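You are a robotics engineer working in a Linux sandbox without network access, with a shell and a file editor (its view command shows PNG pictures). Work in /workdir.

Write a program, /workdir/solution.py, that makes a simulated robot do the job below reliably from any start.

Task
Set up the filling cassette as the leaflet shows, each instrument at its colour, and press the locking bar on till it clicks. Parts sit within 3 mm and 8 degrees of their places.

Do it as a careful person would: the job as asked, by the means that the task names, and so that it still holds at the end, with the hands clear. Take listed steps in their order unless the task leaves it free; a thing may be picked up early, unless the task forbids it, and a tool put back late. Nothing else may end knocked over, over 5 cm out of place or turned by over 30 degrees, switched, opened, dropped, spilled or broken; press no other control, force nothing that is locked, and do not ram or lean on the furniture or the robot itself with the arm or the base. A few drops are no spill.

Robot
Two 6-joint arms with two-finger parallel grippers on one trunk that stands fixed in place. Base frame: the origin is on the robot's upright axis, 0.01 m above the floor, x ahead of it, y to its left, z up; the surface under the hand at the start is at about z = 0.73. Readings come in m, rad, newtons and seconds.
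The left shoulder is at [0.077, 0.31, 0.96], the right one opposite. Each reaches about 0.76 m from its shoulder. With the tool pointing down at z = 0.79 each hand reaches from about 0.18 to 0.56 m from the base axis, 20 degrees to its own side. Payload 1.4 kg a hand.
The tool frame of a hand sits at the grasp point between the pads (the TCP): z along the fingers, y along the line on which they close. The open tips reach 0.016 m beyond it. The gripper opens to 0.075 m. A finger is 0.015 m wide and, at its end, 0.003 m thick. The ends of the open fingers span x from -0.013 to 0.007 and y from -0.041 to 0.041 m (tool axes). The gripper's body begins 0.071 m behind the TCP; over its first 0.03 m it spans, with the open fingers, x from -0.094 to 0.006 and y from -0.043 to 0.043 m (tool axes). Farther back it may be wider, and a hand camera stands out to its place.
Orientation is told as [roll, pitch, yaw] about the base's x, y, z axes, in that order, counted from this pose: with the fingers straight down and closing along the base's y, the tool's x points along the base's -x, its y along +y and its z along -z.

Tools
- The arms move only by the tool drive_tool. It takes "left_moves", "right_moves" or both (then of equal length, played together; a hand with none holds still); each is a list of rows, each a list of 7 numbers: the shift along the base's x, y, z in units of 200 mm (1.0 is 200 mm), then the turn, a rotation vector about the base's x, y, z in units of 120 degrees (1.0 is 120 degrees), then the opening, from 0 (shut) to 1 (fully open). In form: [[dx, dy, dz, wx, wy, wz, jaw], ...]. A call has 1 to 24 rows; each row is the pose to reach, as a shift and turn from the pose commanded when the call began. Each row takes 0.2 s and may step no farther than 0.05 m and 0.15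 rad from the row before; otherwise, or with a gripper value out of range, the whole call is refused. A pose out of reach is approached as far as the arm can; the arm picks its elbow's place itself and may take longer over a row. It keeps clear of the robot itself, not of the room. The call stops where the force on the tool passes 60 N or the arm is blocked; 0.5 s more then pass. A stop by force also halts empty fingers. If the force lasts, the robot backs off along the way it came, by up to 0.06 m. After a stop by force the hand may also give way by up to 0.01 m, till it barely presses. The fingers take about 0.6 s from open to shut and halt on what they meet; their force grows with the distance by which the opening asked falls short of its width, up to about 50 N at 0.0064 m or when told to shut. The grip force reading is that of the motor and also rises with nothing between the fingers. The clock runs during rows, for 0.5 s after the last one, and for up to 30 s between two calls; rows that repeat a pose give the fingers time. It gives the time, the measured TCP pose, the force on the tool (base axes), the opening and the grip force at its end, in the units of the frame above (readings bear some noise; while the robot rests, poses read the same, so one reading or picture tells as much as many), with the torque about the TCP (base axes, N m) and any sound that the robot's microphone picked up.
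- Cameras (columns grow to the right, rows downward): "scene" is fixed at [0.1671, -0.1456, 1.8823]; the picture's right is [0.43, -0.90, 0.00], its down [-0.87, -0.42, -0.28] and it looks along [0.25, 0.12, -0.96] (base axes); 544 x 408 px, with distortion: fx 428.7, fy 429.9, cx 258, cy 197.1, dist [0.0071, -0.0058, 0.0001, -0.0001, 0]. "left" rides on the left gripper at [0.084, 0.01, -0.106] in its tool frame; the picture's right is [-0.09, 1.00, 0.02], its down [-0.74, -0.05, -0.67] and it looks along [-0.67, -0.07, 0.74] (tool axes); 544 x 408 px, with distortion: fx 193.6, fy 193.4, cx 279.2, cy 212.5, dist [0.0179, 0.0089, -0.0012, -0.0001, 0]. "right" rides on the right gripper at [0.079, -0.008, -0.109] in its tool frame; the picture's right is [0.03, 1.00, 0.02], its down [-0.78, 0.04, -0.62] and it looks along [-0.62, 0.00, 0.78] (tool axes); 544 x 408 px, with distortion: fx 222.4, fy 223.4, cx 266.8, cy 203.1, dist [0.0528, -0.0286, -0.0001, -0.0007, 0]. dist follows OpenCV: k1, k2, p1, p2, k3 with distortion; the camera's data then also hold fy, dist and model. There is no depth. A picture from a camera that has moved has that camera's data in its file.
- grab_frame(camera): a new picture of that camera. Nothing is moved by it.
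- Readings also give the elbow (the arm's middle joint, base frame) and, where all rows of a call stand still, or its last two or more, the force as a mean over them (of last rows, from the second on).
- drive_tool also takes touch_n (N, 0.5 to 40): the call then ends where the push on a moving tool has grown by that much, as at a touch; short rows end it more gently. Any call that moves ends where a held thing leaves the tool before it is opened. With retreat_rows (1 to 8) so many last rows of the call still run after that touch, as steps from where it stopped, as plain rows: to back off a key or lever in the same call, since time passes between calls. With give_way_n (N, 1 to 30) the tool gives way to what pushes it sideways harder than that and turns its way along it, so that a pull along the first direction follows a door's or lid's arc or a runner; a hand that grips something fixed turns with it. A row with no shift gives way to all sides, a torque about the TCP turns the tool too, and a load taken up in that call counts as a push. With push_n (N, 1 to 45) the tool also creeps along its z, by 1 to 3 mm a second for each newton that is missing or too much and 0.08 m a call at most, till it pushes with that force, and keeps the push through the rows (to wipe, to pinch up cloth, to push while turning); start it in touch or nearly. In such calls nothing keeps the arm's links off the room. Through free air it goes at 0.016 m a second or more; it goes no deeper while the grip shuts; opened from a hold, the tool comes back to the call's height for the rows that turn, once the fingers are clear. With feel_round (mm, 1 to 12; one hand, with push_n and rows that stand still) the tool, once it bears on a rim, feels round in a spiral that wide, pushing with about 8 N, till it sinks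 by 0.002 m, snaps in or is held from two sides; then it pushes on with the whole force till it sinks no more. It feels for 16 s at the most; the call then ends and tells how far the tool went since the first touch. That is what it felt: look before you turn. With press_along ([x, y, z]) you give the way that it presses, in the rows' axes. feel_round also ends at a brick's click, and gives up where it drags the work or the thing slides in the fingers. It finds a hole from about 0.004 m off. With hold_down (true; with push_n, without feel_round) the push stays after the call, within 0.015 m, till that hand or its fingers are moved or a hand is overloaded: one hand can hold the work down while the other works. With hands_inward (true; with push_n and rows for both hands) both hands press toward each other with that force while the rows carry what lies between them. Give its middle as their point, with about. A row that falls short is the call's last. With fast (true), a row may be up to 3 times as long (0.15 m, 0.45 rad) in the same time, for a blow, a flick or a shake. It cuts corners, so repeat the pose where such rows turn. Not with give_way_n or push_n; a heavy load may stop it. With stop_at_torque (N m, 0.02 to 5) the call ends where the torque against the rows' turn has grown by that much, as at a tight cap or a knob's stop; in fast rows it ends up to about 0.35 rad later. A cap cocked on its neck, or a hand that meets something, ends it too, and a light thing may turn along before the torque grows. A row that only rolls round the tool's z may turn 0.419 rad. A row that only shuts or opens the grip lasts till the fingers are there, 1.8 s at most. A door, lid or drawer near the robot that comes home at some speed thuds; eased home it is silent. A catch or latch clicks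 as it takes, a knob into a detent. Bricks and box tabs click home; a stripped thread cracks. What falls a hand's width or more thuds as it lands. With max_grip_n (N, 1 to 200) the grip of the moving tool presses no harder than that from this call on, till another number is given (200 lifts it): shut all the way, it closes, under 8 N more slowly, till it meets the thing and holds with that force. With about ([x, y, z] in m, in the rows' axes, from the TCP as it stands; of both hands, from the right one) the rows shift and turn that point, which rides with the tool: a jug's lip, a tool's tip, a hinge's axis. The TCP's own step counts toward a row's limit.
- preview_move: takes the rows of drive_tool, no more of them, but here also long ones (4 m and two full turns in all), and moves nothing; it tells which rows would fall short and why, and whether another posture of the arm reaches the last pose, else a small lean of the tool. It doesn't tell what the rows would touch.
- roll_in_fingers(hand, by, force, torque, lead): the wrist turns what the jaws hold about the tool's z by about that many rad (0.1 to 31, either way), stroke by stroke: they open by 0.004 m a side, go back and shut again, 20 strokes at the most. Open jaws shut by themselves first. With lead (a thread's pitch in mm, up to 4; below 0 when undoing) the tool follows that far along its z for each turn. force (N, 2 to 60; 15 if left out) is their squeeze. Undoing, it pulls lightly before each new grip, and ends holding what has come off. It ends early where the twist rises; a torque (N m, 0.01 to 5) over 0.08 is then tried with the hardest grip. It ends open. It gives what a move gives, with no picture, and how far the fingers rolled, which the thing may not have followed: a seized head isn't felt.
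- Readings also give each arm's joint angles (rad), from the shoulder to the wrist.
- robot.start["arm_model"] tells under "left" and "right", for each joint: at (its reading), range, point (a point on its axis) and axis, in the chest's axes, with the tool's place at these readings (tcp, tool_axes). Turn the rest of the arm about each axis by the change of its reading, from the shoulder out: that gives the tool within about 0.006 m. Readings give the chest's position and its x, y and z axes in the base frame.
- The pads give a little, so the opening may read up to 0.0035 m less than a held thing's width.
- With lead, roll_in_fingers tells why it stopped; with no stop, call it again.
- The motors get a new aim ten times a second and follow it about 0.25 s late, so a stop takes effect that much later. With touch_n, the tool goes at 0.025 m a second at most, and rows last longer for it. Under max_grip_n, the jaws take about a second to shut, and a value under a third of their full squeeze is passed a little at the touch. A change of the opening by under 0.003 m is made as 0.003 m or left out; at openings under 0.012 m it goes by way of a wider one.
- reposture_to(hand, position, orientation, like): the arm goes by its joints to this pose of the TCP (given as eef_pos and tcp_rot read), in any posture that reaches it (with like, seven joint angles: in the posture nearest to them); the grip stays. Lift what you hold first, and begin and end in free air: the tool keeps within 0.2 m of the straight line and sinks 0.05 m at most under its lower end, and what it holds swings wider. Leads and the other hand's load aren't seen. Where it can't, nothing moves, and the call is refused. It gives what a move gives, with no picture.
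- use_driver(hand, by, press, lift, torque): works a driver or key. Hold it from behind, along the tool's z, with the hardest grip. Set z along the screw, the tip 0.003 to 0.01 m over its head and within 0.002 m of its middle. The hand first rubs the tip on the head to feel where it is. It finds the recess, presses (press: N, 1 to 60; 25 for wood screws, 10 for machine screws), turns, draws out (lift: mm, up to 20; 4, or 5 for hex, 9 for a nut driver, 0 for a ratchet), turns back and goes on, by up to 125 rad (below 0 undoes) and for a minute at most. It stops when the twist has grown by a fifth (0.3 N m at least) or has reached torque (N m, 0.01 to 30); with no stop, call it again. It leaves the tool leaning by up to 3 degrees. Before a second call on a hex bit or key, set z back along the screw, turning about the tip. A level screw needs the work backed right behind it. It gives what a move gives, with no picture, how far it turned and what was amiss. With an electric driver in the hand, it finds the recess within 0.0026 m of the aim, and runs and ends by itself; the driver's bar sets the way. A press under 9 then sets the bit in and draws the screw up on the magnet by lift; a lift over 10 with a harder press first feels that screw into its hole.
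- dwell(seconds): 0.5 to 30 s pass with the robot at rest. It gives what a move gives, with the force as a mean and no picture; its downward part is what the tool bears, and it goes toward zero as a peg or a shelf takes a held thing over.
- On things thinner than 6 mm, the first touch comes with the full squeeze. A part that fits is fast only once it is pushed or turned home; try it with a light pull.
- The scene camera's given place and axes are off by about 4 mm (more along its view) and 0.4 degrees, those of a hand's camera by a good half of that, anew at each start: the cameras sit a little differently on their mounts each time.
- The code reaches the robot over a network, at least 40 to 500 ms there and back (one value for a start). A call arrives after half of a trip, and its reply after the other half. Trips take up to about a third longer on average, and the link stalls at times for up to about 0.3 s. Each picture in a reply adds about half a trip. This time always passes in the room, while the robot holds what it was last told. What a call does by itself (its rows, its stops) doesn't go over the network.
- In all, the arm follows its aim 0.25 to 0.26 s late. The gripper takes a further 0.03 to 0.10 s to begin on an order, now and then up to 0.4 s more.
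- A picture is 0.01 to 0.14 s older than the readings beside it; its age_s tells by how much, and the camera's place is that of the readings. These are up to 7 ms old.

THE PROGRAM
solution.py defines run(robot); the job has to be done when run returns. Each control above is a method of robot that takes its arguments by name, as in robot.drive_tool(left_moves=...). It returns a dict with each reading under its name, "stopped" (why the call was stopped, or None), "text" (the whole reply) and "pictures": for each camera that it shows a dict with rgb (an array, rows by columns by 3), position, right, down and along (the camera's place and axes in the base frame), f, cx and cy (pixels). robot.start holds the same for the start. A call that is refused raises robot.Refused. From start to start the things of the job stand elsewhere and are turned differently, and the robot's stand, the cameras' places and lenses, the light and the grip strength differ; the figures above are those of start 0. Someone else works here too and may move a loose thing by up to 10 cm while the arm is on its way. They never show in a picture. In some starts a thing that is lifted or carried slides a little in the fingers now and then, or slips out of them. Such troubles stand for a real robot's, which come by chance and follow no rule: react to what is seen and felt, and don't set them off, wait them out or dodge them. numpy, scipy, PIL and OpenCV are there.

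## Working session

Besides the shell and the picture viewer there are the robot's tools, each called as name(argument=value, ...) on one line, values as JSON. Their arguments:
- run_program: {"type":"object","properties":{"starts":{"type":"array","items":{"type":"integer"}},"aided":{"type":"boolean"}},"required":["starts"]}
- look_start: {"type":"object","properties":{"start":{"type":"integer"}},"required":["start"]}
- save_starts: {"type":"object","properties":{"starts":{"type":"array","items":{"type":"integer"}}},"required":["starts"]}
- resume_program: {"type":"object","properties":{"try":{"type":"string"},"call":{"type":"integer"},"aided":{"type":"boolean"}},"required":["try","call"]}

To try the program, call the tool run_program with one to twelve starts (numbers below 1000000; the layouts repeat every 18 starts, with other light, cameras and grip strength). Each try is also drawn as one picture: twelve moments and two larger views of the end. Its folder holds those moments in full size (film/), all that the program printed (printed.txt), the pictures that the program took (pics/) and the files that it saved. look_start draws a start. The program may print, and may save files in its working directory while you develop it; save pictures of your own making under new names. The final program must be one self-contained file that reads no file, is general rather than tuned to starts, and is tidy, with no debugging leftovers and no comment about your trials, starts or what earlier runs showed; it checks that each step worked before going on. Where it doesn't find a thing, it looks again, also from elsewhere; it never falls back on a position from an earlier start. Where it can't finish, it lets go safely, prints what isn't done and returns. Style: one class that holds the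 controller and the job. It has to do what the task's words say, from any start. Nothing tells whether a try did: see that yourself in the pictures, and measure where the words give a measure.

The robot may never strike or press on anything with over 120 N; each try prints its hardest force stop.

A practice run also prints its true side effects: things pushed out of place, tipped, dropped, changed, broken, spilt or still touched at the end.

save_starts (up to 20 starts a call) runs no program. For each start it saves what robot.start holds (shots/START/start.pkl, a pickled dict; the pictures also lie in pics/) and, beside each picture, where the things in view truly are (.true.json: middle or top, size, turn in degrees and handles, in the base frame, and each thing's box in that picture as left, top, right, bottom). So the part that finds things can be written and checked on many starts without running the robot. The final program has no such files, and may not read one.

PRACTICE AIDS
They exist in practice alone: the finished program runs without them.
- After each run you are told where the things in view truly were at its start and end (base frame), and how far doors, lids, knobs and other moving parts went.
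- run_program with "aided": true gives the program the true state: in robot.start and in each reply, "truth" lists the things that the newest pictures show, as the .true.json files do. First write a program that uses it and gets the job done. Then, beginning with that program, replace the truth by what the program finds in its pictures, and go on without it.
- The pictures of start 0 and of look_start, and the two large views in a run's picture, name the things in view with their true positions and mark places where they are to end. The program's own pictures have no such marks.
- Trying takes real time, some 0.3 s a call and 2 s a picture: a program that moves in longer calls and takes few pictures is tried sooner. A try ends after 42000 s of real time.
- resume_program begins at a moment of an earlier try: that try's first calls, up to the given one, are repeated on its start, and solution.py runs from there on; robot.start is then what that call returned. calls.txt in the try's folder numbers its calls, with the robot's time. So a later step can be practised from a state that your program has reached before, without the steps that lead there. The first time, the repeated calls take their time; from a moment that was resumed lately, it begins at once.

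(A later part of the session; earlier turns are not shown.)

```bash
cd /workdir && sed -n 420,900p solution.py
```

```text
def peak_offset(before, at, after):
    return 0.5 * (before - after) / np.minimum(before + after - 2 * at, -1e-9)


def finger_tips(views):
    """Where the camera, as it is said to sit, sees the middle between the open finger tips."""
    view = views[0]
    image = np.percentile([v.rgb.max(-1) for v in views], 70, axis=0).astype(np.float32)
    tips = []
    for side in (-1, 1):
        grid = plane_grid(side * FINGER_TIP[1] + np.arange(-14, 14, 0.1) * MM, np.arange(36, -4, -0.1) * MM,
                          FINGER_TIP[0])[..., [2, 0, 1]]
        patch = sample(image, project(view, apply(view.tool, grid)))
        dark, bright = np.percentile(patch[-60:], 10), np.median(patch[:150])
        labels = cv2.connectedComponents((patch < (dark + bright) / 2).astype(np.uint8))[1]
        if bright < dark + 25 or not labels[-1].any():
            return None
        rows, columns = np.nonzero(labels == np.bincount(labels[-1][labels[-1] > 0]).argmax())
        tips.append(grid[rows.min(), int(round(columns[rows < rows.min() + 12].mean()))])
    eye = (inv(view.tool) @ view.camera)[:3, 3]
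    middle = eye + ((tips[0] + tips[1]) / 2 - eye) * 2 * FINGER_TIP[1] / (tips[1][1] - tips[0][1])
    return middle if abs(tips[0][2] - tips[1][2]) < 2 * MM else None


# ---------------------------------------------------------------- finding the cassette

def patch_maps(view):
    return [likeness(view, colour) for colour in COLOURS[:6]]


def patch_score(view, T, unit, free):
    """About the number of colour patches that show where this pose of the cassette puts them."""
    probes = np.array([(x, y, 0) for x in (-6.5, 6.5, -13, 13) for y in (-3, 3)])
    signs = np.repeat([0.25, -0.25], 4)
    total = 0.0
    for image, centres in zip(patch_maps(view), PATCHES):
        pixels = project(view, apply(T, (centres[:, None] + probes) * unit))
        total += np.maximum((sample(image, pixels) * sample(free, pixels)) @ signs, 0).sum()
    return total


def cassette_candidates(view, height, unit):
    """Poses on the table at which the rows of colour patches may lie, best first."""
    cell = 0.004
    grid = plane_grid(np.arange(0.15, 0.85, cell), np.arange(-0.6, 0.6, cell), height)
    pixels = project(view, grid)
    maps = [sample(m * view.free, pixels) for m in patch_maps(view)]
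    maps = [np.clip(blur(m, 2) - 2.5 * blur(m, 6), 0, 0.2) for m in maps]
    found = []
    for yaw in range(0, 360, 5):
        for stretch in (0.88, 1.0, 1.12):
            total = 0
            for image, centres in zip(maps, PATCHES):
                for x, y, _ in apply(turn("z", yaw), centres) * unit * stretch / cell:
                    total = total + np.roll(image, (-round(y), -round(x)), (0, 1))
            found.append((total.max(), yaw, grid.reshape(-1, 3)[total.argmax()]))
    kept = []
    for _, yaw, place in sorted(found, key=lambda f: -f[0]):
        T = pose(place) @ turn("z", yaw)
        if all(norm(difference(T, other) * [1, 1, 1, 0, 0, 0.1]) > 0.03 for other in kept):
            kept.append(T)
    return kept[:3]


def align_patches(view, T, unit):
    """Random search for the pose near T that lays the patches on their colours."""
    rng = np.random.default_rng(0)
    spread = np.array([0.01] * 3 + [0.04] * 3)
    points = apply(inv(view.camera) @ T, PATCHES.reshape(-1, 3) * unit)
    tries = rng.normal(size=(6000, 6)) * spread
    for sigma in (6, 5, 4, 3, 3, 3, 3):
        moved = points @ Rotation.from_rotvec(-tries[:, 3:]).as_matrix() + tries[:, None, :3]
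        pixels = project(view, apply(view.camera, moved))
        score = sum(sample(blur(m, sigma) - blur(m, 3 * sigma), pixels[:, 2 * i:2 * i + 2]).sum(1)
                    for i, m in enumerate(patch_maps(view)))
        best = tries[np.argsort(0.02 * ((tries / spread) ** 2).sum(1) - score)[:60]]
        jitter = rng.multivariate_normal(np.zeros(6), np.cov(best.T) / 2, 3000)
        tries = np.vstack([best, best[rng.integers(60, size=3000)] + jitter])
    return view.camera @ twist(tries[0]) @ inv(view.camera) @ T


def match_slots(view, T, unit, free):
    """The floor's slots that are found near their expected places, and their pixels."""
    pixels = project(view, apply(T, plane_grid(np.arange(-299.5, 300), np.arange(-159.5, 160)) * unit / 2))
    floor = np.log(sample(view.rgb.mean(-1), pixels) + 10)
    usable = cv2.erode(sample(free, pixels), np.ones((33, 13))) > 0.99
    x, y = np.meshgrid(np.arange(-9, 10) / 2, np.arange(-19, 20) / 2)
    template = np.clip((np.hypot(x, np.maximum(abs(y) - 5, 0)) - 1.9) / 1.5, -0.5, 0.5).astype(np.float32)
    match = cv2.matchTemplate(floor, template, cv2.TM_CCOEFF_NORMED)
    slots, seen = [], []
    for slot in SLOTS:
        u, v = int(2 * slot[0] + 300), int(2 * slot[1] + 160)
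        w = match[v - 35:v - 2, u - 19:u + 2]
        a, b = np.unravel_index(w.argmax(), w.shape)
        if usable[v, u] and w[a, b] > 0.75 and 0 < a < 32 and 0 < b < 20:
            shift = [b - 10 + peak_offset(*w[a, b - 1:b + 2]), a - 16 + peak_offset(*w[a - 1:a + 2, b]), 0]
            slots.append(slot)
            seen.append(slot + np.array(shift) / 2)
    if len(slots) < 12:
        return None
    slots, seen = np.array(slots), np.array(seen)
    shifts = seen - slots
    agree = norm(shifts[:, None] - shifts, axis=-1) < 4
    keep = agree[agree.sum(1).argmax()]
    return slots[keep] * unit, project(view, apply(T, seen[keep] * unit))


def lock_slots(view, T, unit, free, scales):
    """Refines the cassette's pose on its slots; gives it with the number of slots that fit."""
    for scale in scales:
        found = match_slots(view, T, unit, free)
        if found is None:
            return T, 0
        slots, pixels = found
        fit = least_squares(lambda v: np.r_[(project(view, apply(T @ twist(v), slots)) - pixels).ravel(), 10 * v],
                            np.zeros(6), loss="cauchy", f_scale=scale, x_scale=0.01, max_nfev=15)
        T = T @ twist(fit.x)
    return T, int((norm(fit.fun[:-6].reshape(-1, 2), axis=1) < 0.5).sum())


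def fit_cassette(view, guess, unit, free):
    """The cassette's pose near a guess, or None. The patches tell which slot is which."""
    T, count = lock_slots(view, guess, unit, free, (1.5, 0.6))
    if count < 12:
        return None
    options = [T @ pose([x * unit, y * unit, 0]) for x in (0, -10, 10, -20, 20) for y in (0, -20, 20)]
    scores = [patch_score(view, option, unit, free) for option in options]
    best = np.argmax([s - 30 * norm(difference(o, guess)[:3]) for s, o in zip(scores, options)])
    T, count = lock_slots(view, options[best], unit, free, (0.25,))
    return T if count >= 14 and scores[best] > 0.9 and T[2, 2] > 0.98 else None


def search_cassette(view, guess, unit, free):
    """The cassette's pose near the guess or, failing that, anywhere on the table; or None."""
    T = fit_cassette(view, align_patches(view, guess, unit), unit, free)
    if T is not None and patch_score(view, T, unit, free) > 2.5:
        return T
    for candidate in cassette_candidates(view, guess[2, 3], unit):
        T = fit_cassette(view, align_patches(view, candidate, unit), unit, free)
        if T is not None and patch_score(view, T, unit, free) > 2.5:
            return T
    return None


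# ---------------------------------------------------------------- finding parts

def hidden(shape, eye, points):
    """Whether the body lies between the eye and each point, all in the body's frame."""
    result = np.zeros(len(points), bool)
    for planes in shape.planes:
        near, far = points @ planes[:, :3].T + planes[:, 3] + 0.15, planes[:, :3] @ eye + planes[:, 3]
        crossing = near / (near - far + 1e-9)
        enter = np.where(near > 0, np.where(far > 0, 2, crossing), 0).max(1)
        leave = np.where((near <= 0) & (far > 0), crossing, 1).min(1)
        result |= enter < leave
    return result


def outline(view, shape, T, unit, others):
    """The points on a body's edges that the camera sees. Normals point out of the body's colour."""
    sight = apply(inv(T), view.camera[:3, 3]) / unit - shape.points
    sight /= norm(sight, axis=1, keepdims=True)
    left, right = (sight * shape.left).sum(1), (sight * shape.right).sum(1)
    bend = (shape.left * shape.right).sum(1)
    border = np.where(bend > 0.99995, left > 0.35, (left > 0) != (right > 0))
    index = np.flatnonzero(border | ((bend < 0.75) & (np.minimum(left, right) > 0.12)))
    index = index[~hidden(shape, apply(inv(T), view.camera[:3, 3]) / unit, shape.points[index])]
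    points = apply(T, shape.points[index] * unit)
    pixels = project(view, points)
    along = project(view, points + shape.steps[index] @ T[:3, :3].T * unit) - pixels
    lengths = norm(along, axis=1) + 1e-6
    normals = along[:, ::-1] * [-1, 1] * (np.where(left[index] > 0, 1, -1) / lengths)[:, None]
    seen = (sample(view.free, pixels[:, None] + normals[:, None] * [[-2], [2]]).min(1) > 0.99)
    seen &= apply(inv(view.camera), points)[:, 2] > 0.02
    for other in others:
        if norm(other.pose[:3, 3] - T[:3, 3]) < 0.17:
            back = inv(other.pose)
            seen &= ~hidden(other.kind.shape, apply(back, view.camera[:3, 3]) / unit, apply(back, points) / unit)
    return Record(points=points[seen], pixels=pixels[seen], normals=normals[seen], border=border[index][seen],
                  drawn=bend[index][seen] > 0.99995, weights=np.minimum(lengths[seen] / 3, 1),
                  share=lengths[seen].sum() / (lengths.sum() + 1e-9))


def pixel_slopes(view, edges, frame, spread):
    """How the edge points' pixels move when the body makes each of the spread's moves."""
    moves = [frame @ twist(step) @ inv(frame) for step in spread * 0.01]
    return np.stack([project(view, apply(move, edges.points)) - edges.pixels for move in moves], -1) * 100


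def gradients(image, sigma):
    smooth = blur(image, sigma)
    return cv2.Sobel(smooth, -1, 1, 0, ksize=1) / 2, cv2.Sobel(smooth, -1, 0, 1, ksize=1) / 2


def edge_tensor(view, sigma):
    """Strength and direction of the picture's edges, above their local mean."""
    if sigma not in view.maps:
        gx, gy = gradients(np.log(view.rgb + 25), 0.6)
        tensor = np.stack([(gx * gx).mean(-1), (gx * gy).mean(-1), (gy * gy).mean(-1)], -1)
        strength = np.sqrt(tensor[..., :1] + tensor[..., 2:])
        tensor *= view.free[..., None] / ((strength + 0.01) * (strength + 0.08))
        view.maps[sigma] = blur(tensor, 0.7 * sigma) - blur(tensor, 3 * sigma)
    return view.maps[sigma]


def search_edges(view, edges, slopes, colour, start, width, sigma):
    """Random search for the move, in spreads, that lays the outline on the picture's edges and colour."""
    rng = np.random.default_rng(0)
    across = (slopes * edges.normals[..., None]).sum(1)
    leverage = (across @ inv(across.T * edges.weights @ across + 20 * np.eye(6)) * across).sum(1)
    importance = np.cumsum(edges.weights * (leverage + 1e-9) ** 0.7)
    chosen = np.searchsorted(importance, (np.arange(200) + 0.5) / 200 * importance[-1])
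    nx, ny = edges.normals[chosen].T
    outward = -2.5 * sigma * edges.tinted[chosen]
    factors = np.stack([nx * nx, 2 * nx * ny, ny * ny], -1) * 2, np.stack([nx * outward, ny * outward], -1)
    images = edge_tensor(view, sigma), np.stack(gradients(likeness(view, colour), sigma), -1) * view.free[..., None]
    tries = rng.normal(size=(1500, 6)) @ width
    tries[0] = 0
    for _ in range(4):
        pixels = edges.pixels[chosen] + np.einsum("ijk,nk->nij", slopes[chosen], tries, optimize=True)
        score = sum(sample(image, pixels).reshape(len(tries), -1) @ factor.ravel() / len(chosen)
                    for image, factor in zip(images, factors))
        best = tries[np.argsort(0.008 * ((start + tries) ** 2).sum(1) - score)[:25]]
        jitter = rng.multivariate_normal(np.zeros(6), np.cov(best.T) / 2, 500)
        tries = np.vstack([best, best[rng.integers(25, size=500)] + jitter])
    return tries[0]


def match_edges(view, edges):
    """For each edge point: how far along its normal the picture's edge lies, in pixels, and its strength."""
    steps = np.arange(-6, 7) / 2
    tangents = edges.normals[:, ::-1] * [1, -1]
    profile = sum(sample(view.rgb, (edges.pixels + side * tangents)[:, None] + steps[:, None] * edges.normals[:, None])
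                  for side in (-1, 0, 1)) / 3
    slope = norm(profile[:, 2:] - profile[:, :-2], axis=-1) / (profile.mean((1, 2))[:, None] + 25)
    peaks = (slope[:, 1:-1] >= slope[:, :-2]) & (slope[:, 1:-1] > slope[:, 2:])
    best = (peaks * slope[:, 1:-1] * np.exp(-steps[2:-2] ** 2 / 3)).argmax(1)
    rows = np.arange(len(best))
    offsets = steps[best + 2] + peak_offset(slope[rows, best], slope[rows, best + 1], slope[rows, best + 2]) / 2
    strength = peaks[rows, best] * slope[rows, best + 1]
    return np.clip(offsets, -3, 3), strength ** 2 / (strength ** 2 + 0.1 ** 2)


def agreement(offsets, strength):
    return strength * np.exp(-(offsets / 0.8) ** 2)


def solve_edges(edges, across, offsets, strength, start):
    """The move, in spreads, that fits the matched edges; the outline may also be a little fat or thin."""
    A, step = np.c_[across, 0.15 * edges.border], np.zeros(7)
    for scale in (1.0, 0.6, 0.4, 0.4):
        weights = edges.weights * strength / (1 + ((offsets - A @ step) / scale) ** 2) / 0.6 ** 2
        step = np.linalg.solve(A.T * weights @ A + np.eye(7), A.T * weights @ offsets - np.r_[start, 0])
    return step[:6]


def fit_part(view, part, guess, frame, spread, unit, others=()):
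    """The part's pose near a guess, or None. The spread's six rows are the guess's likely errors in the frame."""
    total, width = np.zeros(6), np.eye(6)
    for sigma in (4, 2, 1, 0, 0, 0):
        T = frame @ twist(total @ spread) @ inv(frame) @ guess
        edges = outline(view, part.kind.shape, T, unit, others)
        if edges.weights.sum() < 12:
            return None
        edges.tinted = edges.drawn if part.kind is HOLDER else edges.border
        slopes = pixel_slopes(view, edges, frame, spread)
        across = (slopes * edges.normals[..., None]).sum(1)
        stiffness = across.T @ across / len(across)
        if not sigma:
            offsets, strength = match_edges(view, edges)
            total += solve_edges(edges, across, offsets, strength, total)
        elif np.trace(stiffness) > sigma ** 2:
            total += search_edges(view, edges, slopes, part.colour, total, width, sigma)
            width = np.linalg.cholesky(inv(np.eye(6) + stiffness / (0.4 * sigma) ** 2)).T
    inner, outer = sample(likeness(view, part.colour), edges.pixels + edges.normals * [[[-1]], [[1]]])
    if part.kind is HOLDER:
        wall = outline(view, PLAIN_WALL, T, unit, others)
        fill = 1 - (wall.weights @ match_edges(view, wall)[1] + 1) / (wall.weights.sum() + 8)
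        tint = np.average((inner - outer) * edges.tinted, weights=edges.weights) / 2 + fill - 0.8
    else:
        body = cover(view, [apply(T, piece * unit) for piece in part.kind.shape.pieces], 0) * view.free
        fill = (body * likeness(view, part.colour)).sum() / (body.sum() + 1)
        tint = np.average(inner - outer, weights=edges.weights * edges.tinted + 1e-9)
    return Record(pose=frame @ twist(total @ spread) @ inv(frame) @ guess, edges=edges, share=edges.share,
                  edge=np.average(agreement(offsets, strength), weights=edges.weights), tint=tint, fill=fill)


def track_cassette(view, guess, shift, unit, others):
    """The cassette's pose close to a guess, or None. As the slots repeat, patches and rims have to fit best there."""
    fit = fit_part(view, PATTERN, guess, view.tool, np.diag([shift] * 3 + [2.5 * shift] * 3), unit, others)
    if fit is None or fit.edge < 0.42:
        return None
    points = apply(inv(fit.pose), fit.edges.points) / unit
    unique = (points[:, 2] > 1) | (abs(points[:, 1]) > 70)
    points, normals, weights = points[unique], fit.edges.normals[unique], fit.edges.weights[unique]
    scores = []
    for step in box((0, -10, 10, -20, 20, -30, 30), (0, -20, 20), (0,)):
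        edges = Record(pixels=project(view, apply(fit.pose, (points + step) * unit)), normals=normals)
        scores.append(weights @ agreement(*match_edges(view, edges)) / (weights.sum() + 5))
    as_expected = norm(difference(fit.pose, guess)[:2]) < 0.005
    least = min(0.18 + weights.sum() / 1500, 0.3) if as_expected else 0.3
    return fit.pose if scores[0] + 0.04 * as_expected > max(least, *scores[1:]) else None


def merit(fit):
    return fit.edge + fit.tint if fit else -1.0


def convincing(part, fit, ease=0.0):
    """Whether a fit shows the part's edges and its colour; the ease counts as so much more of its edges."""
    if fit is None:
        return False
    edge = fit.edge + ease
    if part.colour in HUES:
        return fit.fill > 0.2 and edge > 0.25 and fit.fill + edge + fit.tint > 1.05 - ease
    if part.kind is HOLDER:
        return edge > 0.28 and fit.fill + 0.4 * edge > 0.9 and edge + fit.tint > 0.42
    return edge > 0.36 and fit.tint > 0.07 - ease / 4 and edge + fit.tint > 0.52


def resting(kind, rest, unit):
    """The pose of a part that lies this way with its middle over the origin."""
    corners = apply(rest, kind.shape.corners) * unit
    middle = (corners.min(0) + corners.max(0)) / 2
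    return pose(-np.r_[middle[:2], corners[:, 2].min()]) @ rest


def either_side(image, pixels, axis):
    return np.array([np.roll(image, side * pixels, axis) for side in (-1, 1)])


def blob_peaks(view, part, lying, middle, unit):
    """Scored poses around a place on a support at which a small part's colour shows."""
    grid = plane_grid(*[np.arange(-110, 111) * 0.002] * 2) + middle
    colour = sample(likeness(view, part.colour) * view.free, project(view, grid + UP * 14 * unit))
    score = blur(colour, 5) - blur(colour, 15)
    for v, u in np.argwhere((score == cv2.dilate(score, np.ones((9, 9)))) & (score > max(0.1, score.max() / 2))):
        for yaw in range(0, 180, 30):
            yield score[v, u], pose(grid[v, u]) @ turn("z", yaw) @ lying


def stripe_peaks(view, part, lying, middle, unit):
    """The same for a long part. An instrument also shows by its flanks and its two rows of rings."""
    corners = apply(lying, part.kind.shape.corners * unit)
    length, width = (2 * corners.max(0)[:2] / MM).astype(int)
    grid = plane_grid(*[np.arange(-220, 221) * MM] * 2)
    layers = sample(np.stack([likeness(view, part.colour) * view.free, np.log(view.rgb.mean(-1) + 25)], -1),
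                    project(view, grid + middle + UP * 0.55 * corners[:, 2].max()))
    for yaw in range(0, 180, 3):
        colour, light = cv2.split(cv2.warpAffine(layers, cv2.getRotationMatrix2D((220, 220), yaw, 1), (441, 441)))
        beside = either_side(cv2.blur(colour, (length, 3)), width // 2 + 3, 0).max(0)
        score = cv2.blur(colour, (length, width - 2)) - 0.5 * beside
        if part.kind is HANDLE:
            rings, flanks = np.tanh(25 * np.abs(gradients(light, 0.5)))
            score += either_side(cv2.blur(flanks - rings, (length, 3)), width // 2, 0).min(0)
            score += either_side(cv2.blur(rings, (15, 5)), length // 4, 1).min(0) - cv2.blur(rings, (31, 5))
        peaks = (score == cv2.dilate(score, np.ones((15, 15)))) & (score > max(0.15, 0.7 * score.max()))
        for v, u in np.argwhere(peaks):
            yield score[v, u], pose(middle) @ turn("z", yaw) @ pose(grid[v, u]) @ lying


def edge_peaks(view, part, lying, middle, unit):
    """The same for bare steel. It shows by edges on its outline, by none across its wall, and lying by its shading."""
    shifts = plane_grid(*[np.arange(-10, 10) * 0.002] * 2).reshape(-1, 1, 3)
    slopes = np.stack(gradients(np.log(view.rgb.mean(-1) + 25), 0.8), -1) * view.free[..., None] / 0.03
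    for tile in plane_grid(*[np.arange(-3, 4) * 0.04] * 2).reshape(-1, 3):
        for yaw in range(0, 1 if abs(lying[2, 2]) > 0.9 else 360, 18):
            T = pose(middle + tile) @ turn("z", yaw) @ lying
            score = 0
            for shape, sign in ((part.kind.shape, 1), (PLAIN_WALL, -1)):
                edges = outline(view, shape, T, unit, ())
                (nx, ny), weights = edges.normals[::2].T, edges.weights[::2]
                pixels = project(view, edges.points[::2] + shifts)
                factors = np.c_[nx * nx - ny * ny / 2, 3 * nx * ny, ny * ny - nx * nx / 2]
                signs = sign * np.tanh(10 * np.maximum((sample(edge_tensor(view, 1.5), pixels) * factors).sum(-1), 0))
                if shape is PLAIN_WALL and abs(lying[2, 2]) < 0.9:
                    gx, gy = np.moveaxis(sample(slopes, pixels), -1, 0)
                    signs += 0.7 * (np.tanh(abs(gx * ny - gy * nx)) - np.tanh(abs(gx * nx + gy * ny)))
                score = score + signs @ weights / (weights.sum() + 5)
            if score.max() > 0.2:
                yield score.max(), pose(shifts[score.argmax(), 0]) @ T


def part_candidates(view, part, rest, middle, unit):
    """A few different poses at which a part may lie in this way around a place on a support, best first."""
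    lying, kept, axis = resting(part.kind, rest, unit), [], 2 if len(part.turns) > 2 else 1
    reach = abs(part.kind.shape.corners).max(0) * unit * 0.5 + 0.008
    peaks = edge_peaks if part.kind is HOLDER else stripe_peaks if part.kind.long else blob_peaks
    for _, T in sorted(peaks(view, part, lying, middle, unit), key=lambda peak: -peak[0]):
        twins = [other for other in kept if (abs((inv(other) @ T)[:3, 3]) < reach).all()
                 and (part.kind.long or abs(other[:3, axis] @ T[:3, axis]) > 0.9)]
        if not twins and len(kept) < (4 if part.kind.long else 9):
            kept.append(T)
    return kept if abs(rest[2, 2]) > 0.9 else kept + [T @ inv(lying) @ turn("z", 180) @ lying for T in kept]


def wall_light(view, T, unit, heights):
    """The brightness of the holder's wall at these heights, from side to side."""
    eye = apply(inv(T), view.camera[:3, 3])
    angles = np.arctan2(eye[1], eye[0]) + np.arcsin(np.linspace(-0.8, 0.8, 13))
    return brightness(view, apply(T, np.array([[rot(UP * a) @ [12, 0, z] for a in angles] for z in heights]) * unit))


def telltale(view, part, fit, unit):
    """How plainly a part without a hue shows its rings or, the holder, its round wall or white top; 1 is plain."""
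    if part.kind is HOLDER:
        wall = wall_light(view, fit.pose, unit, np.arange(8, 27, 1.5))
        profile = np.median(wall, axis=0)
        shading = np.median(abs(np.diff(profile))) - 0.3 * abs(wall - profile).mean()
        shading /= 0.018 if abs(fit.pose[2, 2]) > 0.7 else 0.05
        middle, ring = brightness(view, apply(fit.pose, np.array([circle(3, 34.2), circle(8.3, 34.2)]) * unit))
        top = (fit.pose[2, 2] > 0.7) * (np.percentile(middle - ring, 25) - 0.1) / 0.2
        return max(shading, top, (fit.tint - fit.fill + 0.8) / 0.1, 0)
    eye = apply(inv(fit.pose), view.camera[:3, 3]) * [0, 1, 1]
    lines = np.array([[rot(ALONG * angle) @ eye * 5 / norm(eye) + np.outer(np.arange(18, 34, 0.5), side * ALONG)
                       for angle in (-0.5, 0, 0.5)] for side in (-1, 1)])
    power = abs(np.fft.rfft(brightness(view, apply(fit.pose, lines * unit)).mean(1))) ** 2
    return 2 * (power[:, 4] / (power[:, 2:].sum(1) + 0.02)).max()


def credit(view, part, fit, unit):
    """Above zero for a fit that is likelier the part than something that only looks like it."""
    if fit is None:
        return -0.3
    stance = (0.2 * (part.kind is HOLDER), 0.2, 0.1)[round(fit.pose[2, 2])]
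    signs = 1 if part.colour in HUES else min(telltale(view, part, fit, unit), 1)
    return merit(fit) + stance + 0.35 * signs - (1.2 if part.colour in COLOURS[6:] else 1.0)


def mirror_lead(view, T, unit):
    """How much more a round, plain head shows at the +x end of the mirror's handle than at the other."""
    strengths = []
    for x in (72.5, -72.5):
        points = apply(T, np.array([circle(radius, 0, x) for radius in np.arange(0.5, 13)]) * unit)
        seen = sample(view.free, project(view, points)).min(0) > 0.99
        if seen.mean() < 0.6:
            return 0.0
        steps = abs(np.diff(brightness(view, points), axis=0))[:, seen]
        strengths.append(np.median(steps[6:].max(0)) - 1.2 * np.median(steps[:6].max(0)))
    return strengths[0] - strengths[1]


def by_the_ends(view, part, T, unit):
    """A long part's pose, shifted so that its colour shows from end to end; a rail's by whole teeth."""
    step, heights = (26, (15,)) if part.kind is RAIL else (3, (2, 4))
    count, spare = round(2 * part.kind.shape.corners.max() / step), 80 // step
    starts = (np.arange(count + 2 * spare) - spare - count / 2) * step
    cells = np.array([box((x + 0.15 * step, x + 0.85 * step), (0,), heights) for x in starts])
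    pixels = project(view, apply(T, cells * unit))
    shows = sample(likeness(view, part.colour) * view.free, pixels).max(1) - 0.3 * sample(view.free, pixels).min(1)
    shifts = np.arange(-spare, spare + 1)
    best = np.argmax(np.convolve(shows, np.ones(count), "valid") - 0.1 * abs(shifts))
    return T @ pose(ALONG * step * unit * shifts[best])


def teeth_show(view, T, unit):
    """Whether light and shade alternate along what this pose takes for the rail's plain underside."""
    points = apply(T, np.outer(np.arange(-91, 91), ALONG).reshape(7, 26, 3) * unit)
    light = brightness(view, points)[sample(view.free, project(view, points)).min(1) > 0.99]
    return 2 * (np.ptp(light, axis=1) > 0.22).sum() > len(light)


def end_for_end(part, T, unit):
    return T @ pose(UP * part.kind.shape.corners.max() * unit) @ turn("x", 180)


def right_way_round(view, part, T, unit):
    """A round part's pose, turned end for end if the cup's dark mouth or the seam at the holder's foot says so."""
    if part.kind is HOLDER:
        depths = []
        for heights in (np.arange(1.5, 8, 0.5), np.arange(26.5, 33, 0.5)):
            light = wall_light(view, T, unit, heights).mean(1)
            depths.append((np.minimum(light[:-6], light[6:]) - light[3:-3]).max())
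        wrong = abs(T[2, 2]) < 0.7 and depths[1] > max(depths[0], 0) + 0.015
    else:
        eye = apply(inv(T), view.camera[:3, 3]) / unit - UP * 14
        blue = cover(view, [apply(T, CUP.shape.corners * unit)], 0) * view.free * likeness(view, part.colour) > 0.5
        pixels = project(view, apply(T, circle(5, 14 + np.copysign(14, eye[2])) * unit))
        if abs(eye[2]) - 14 < 0.22 * norm(eye) or blue.sum() < 30 or sample(view.free, pixels).min() < 0.99:
```

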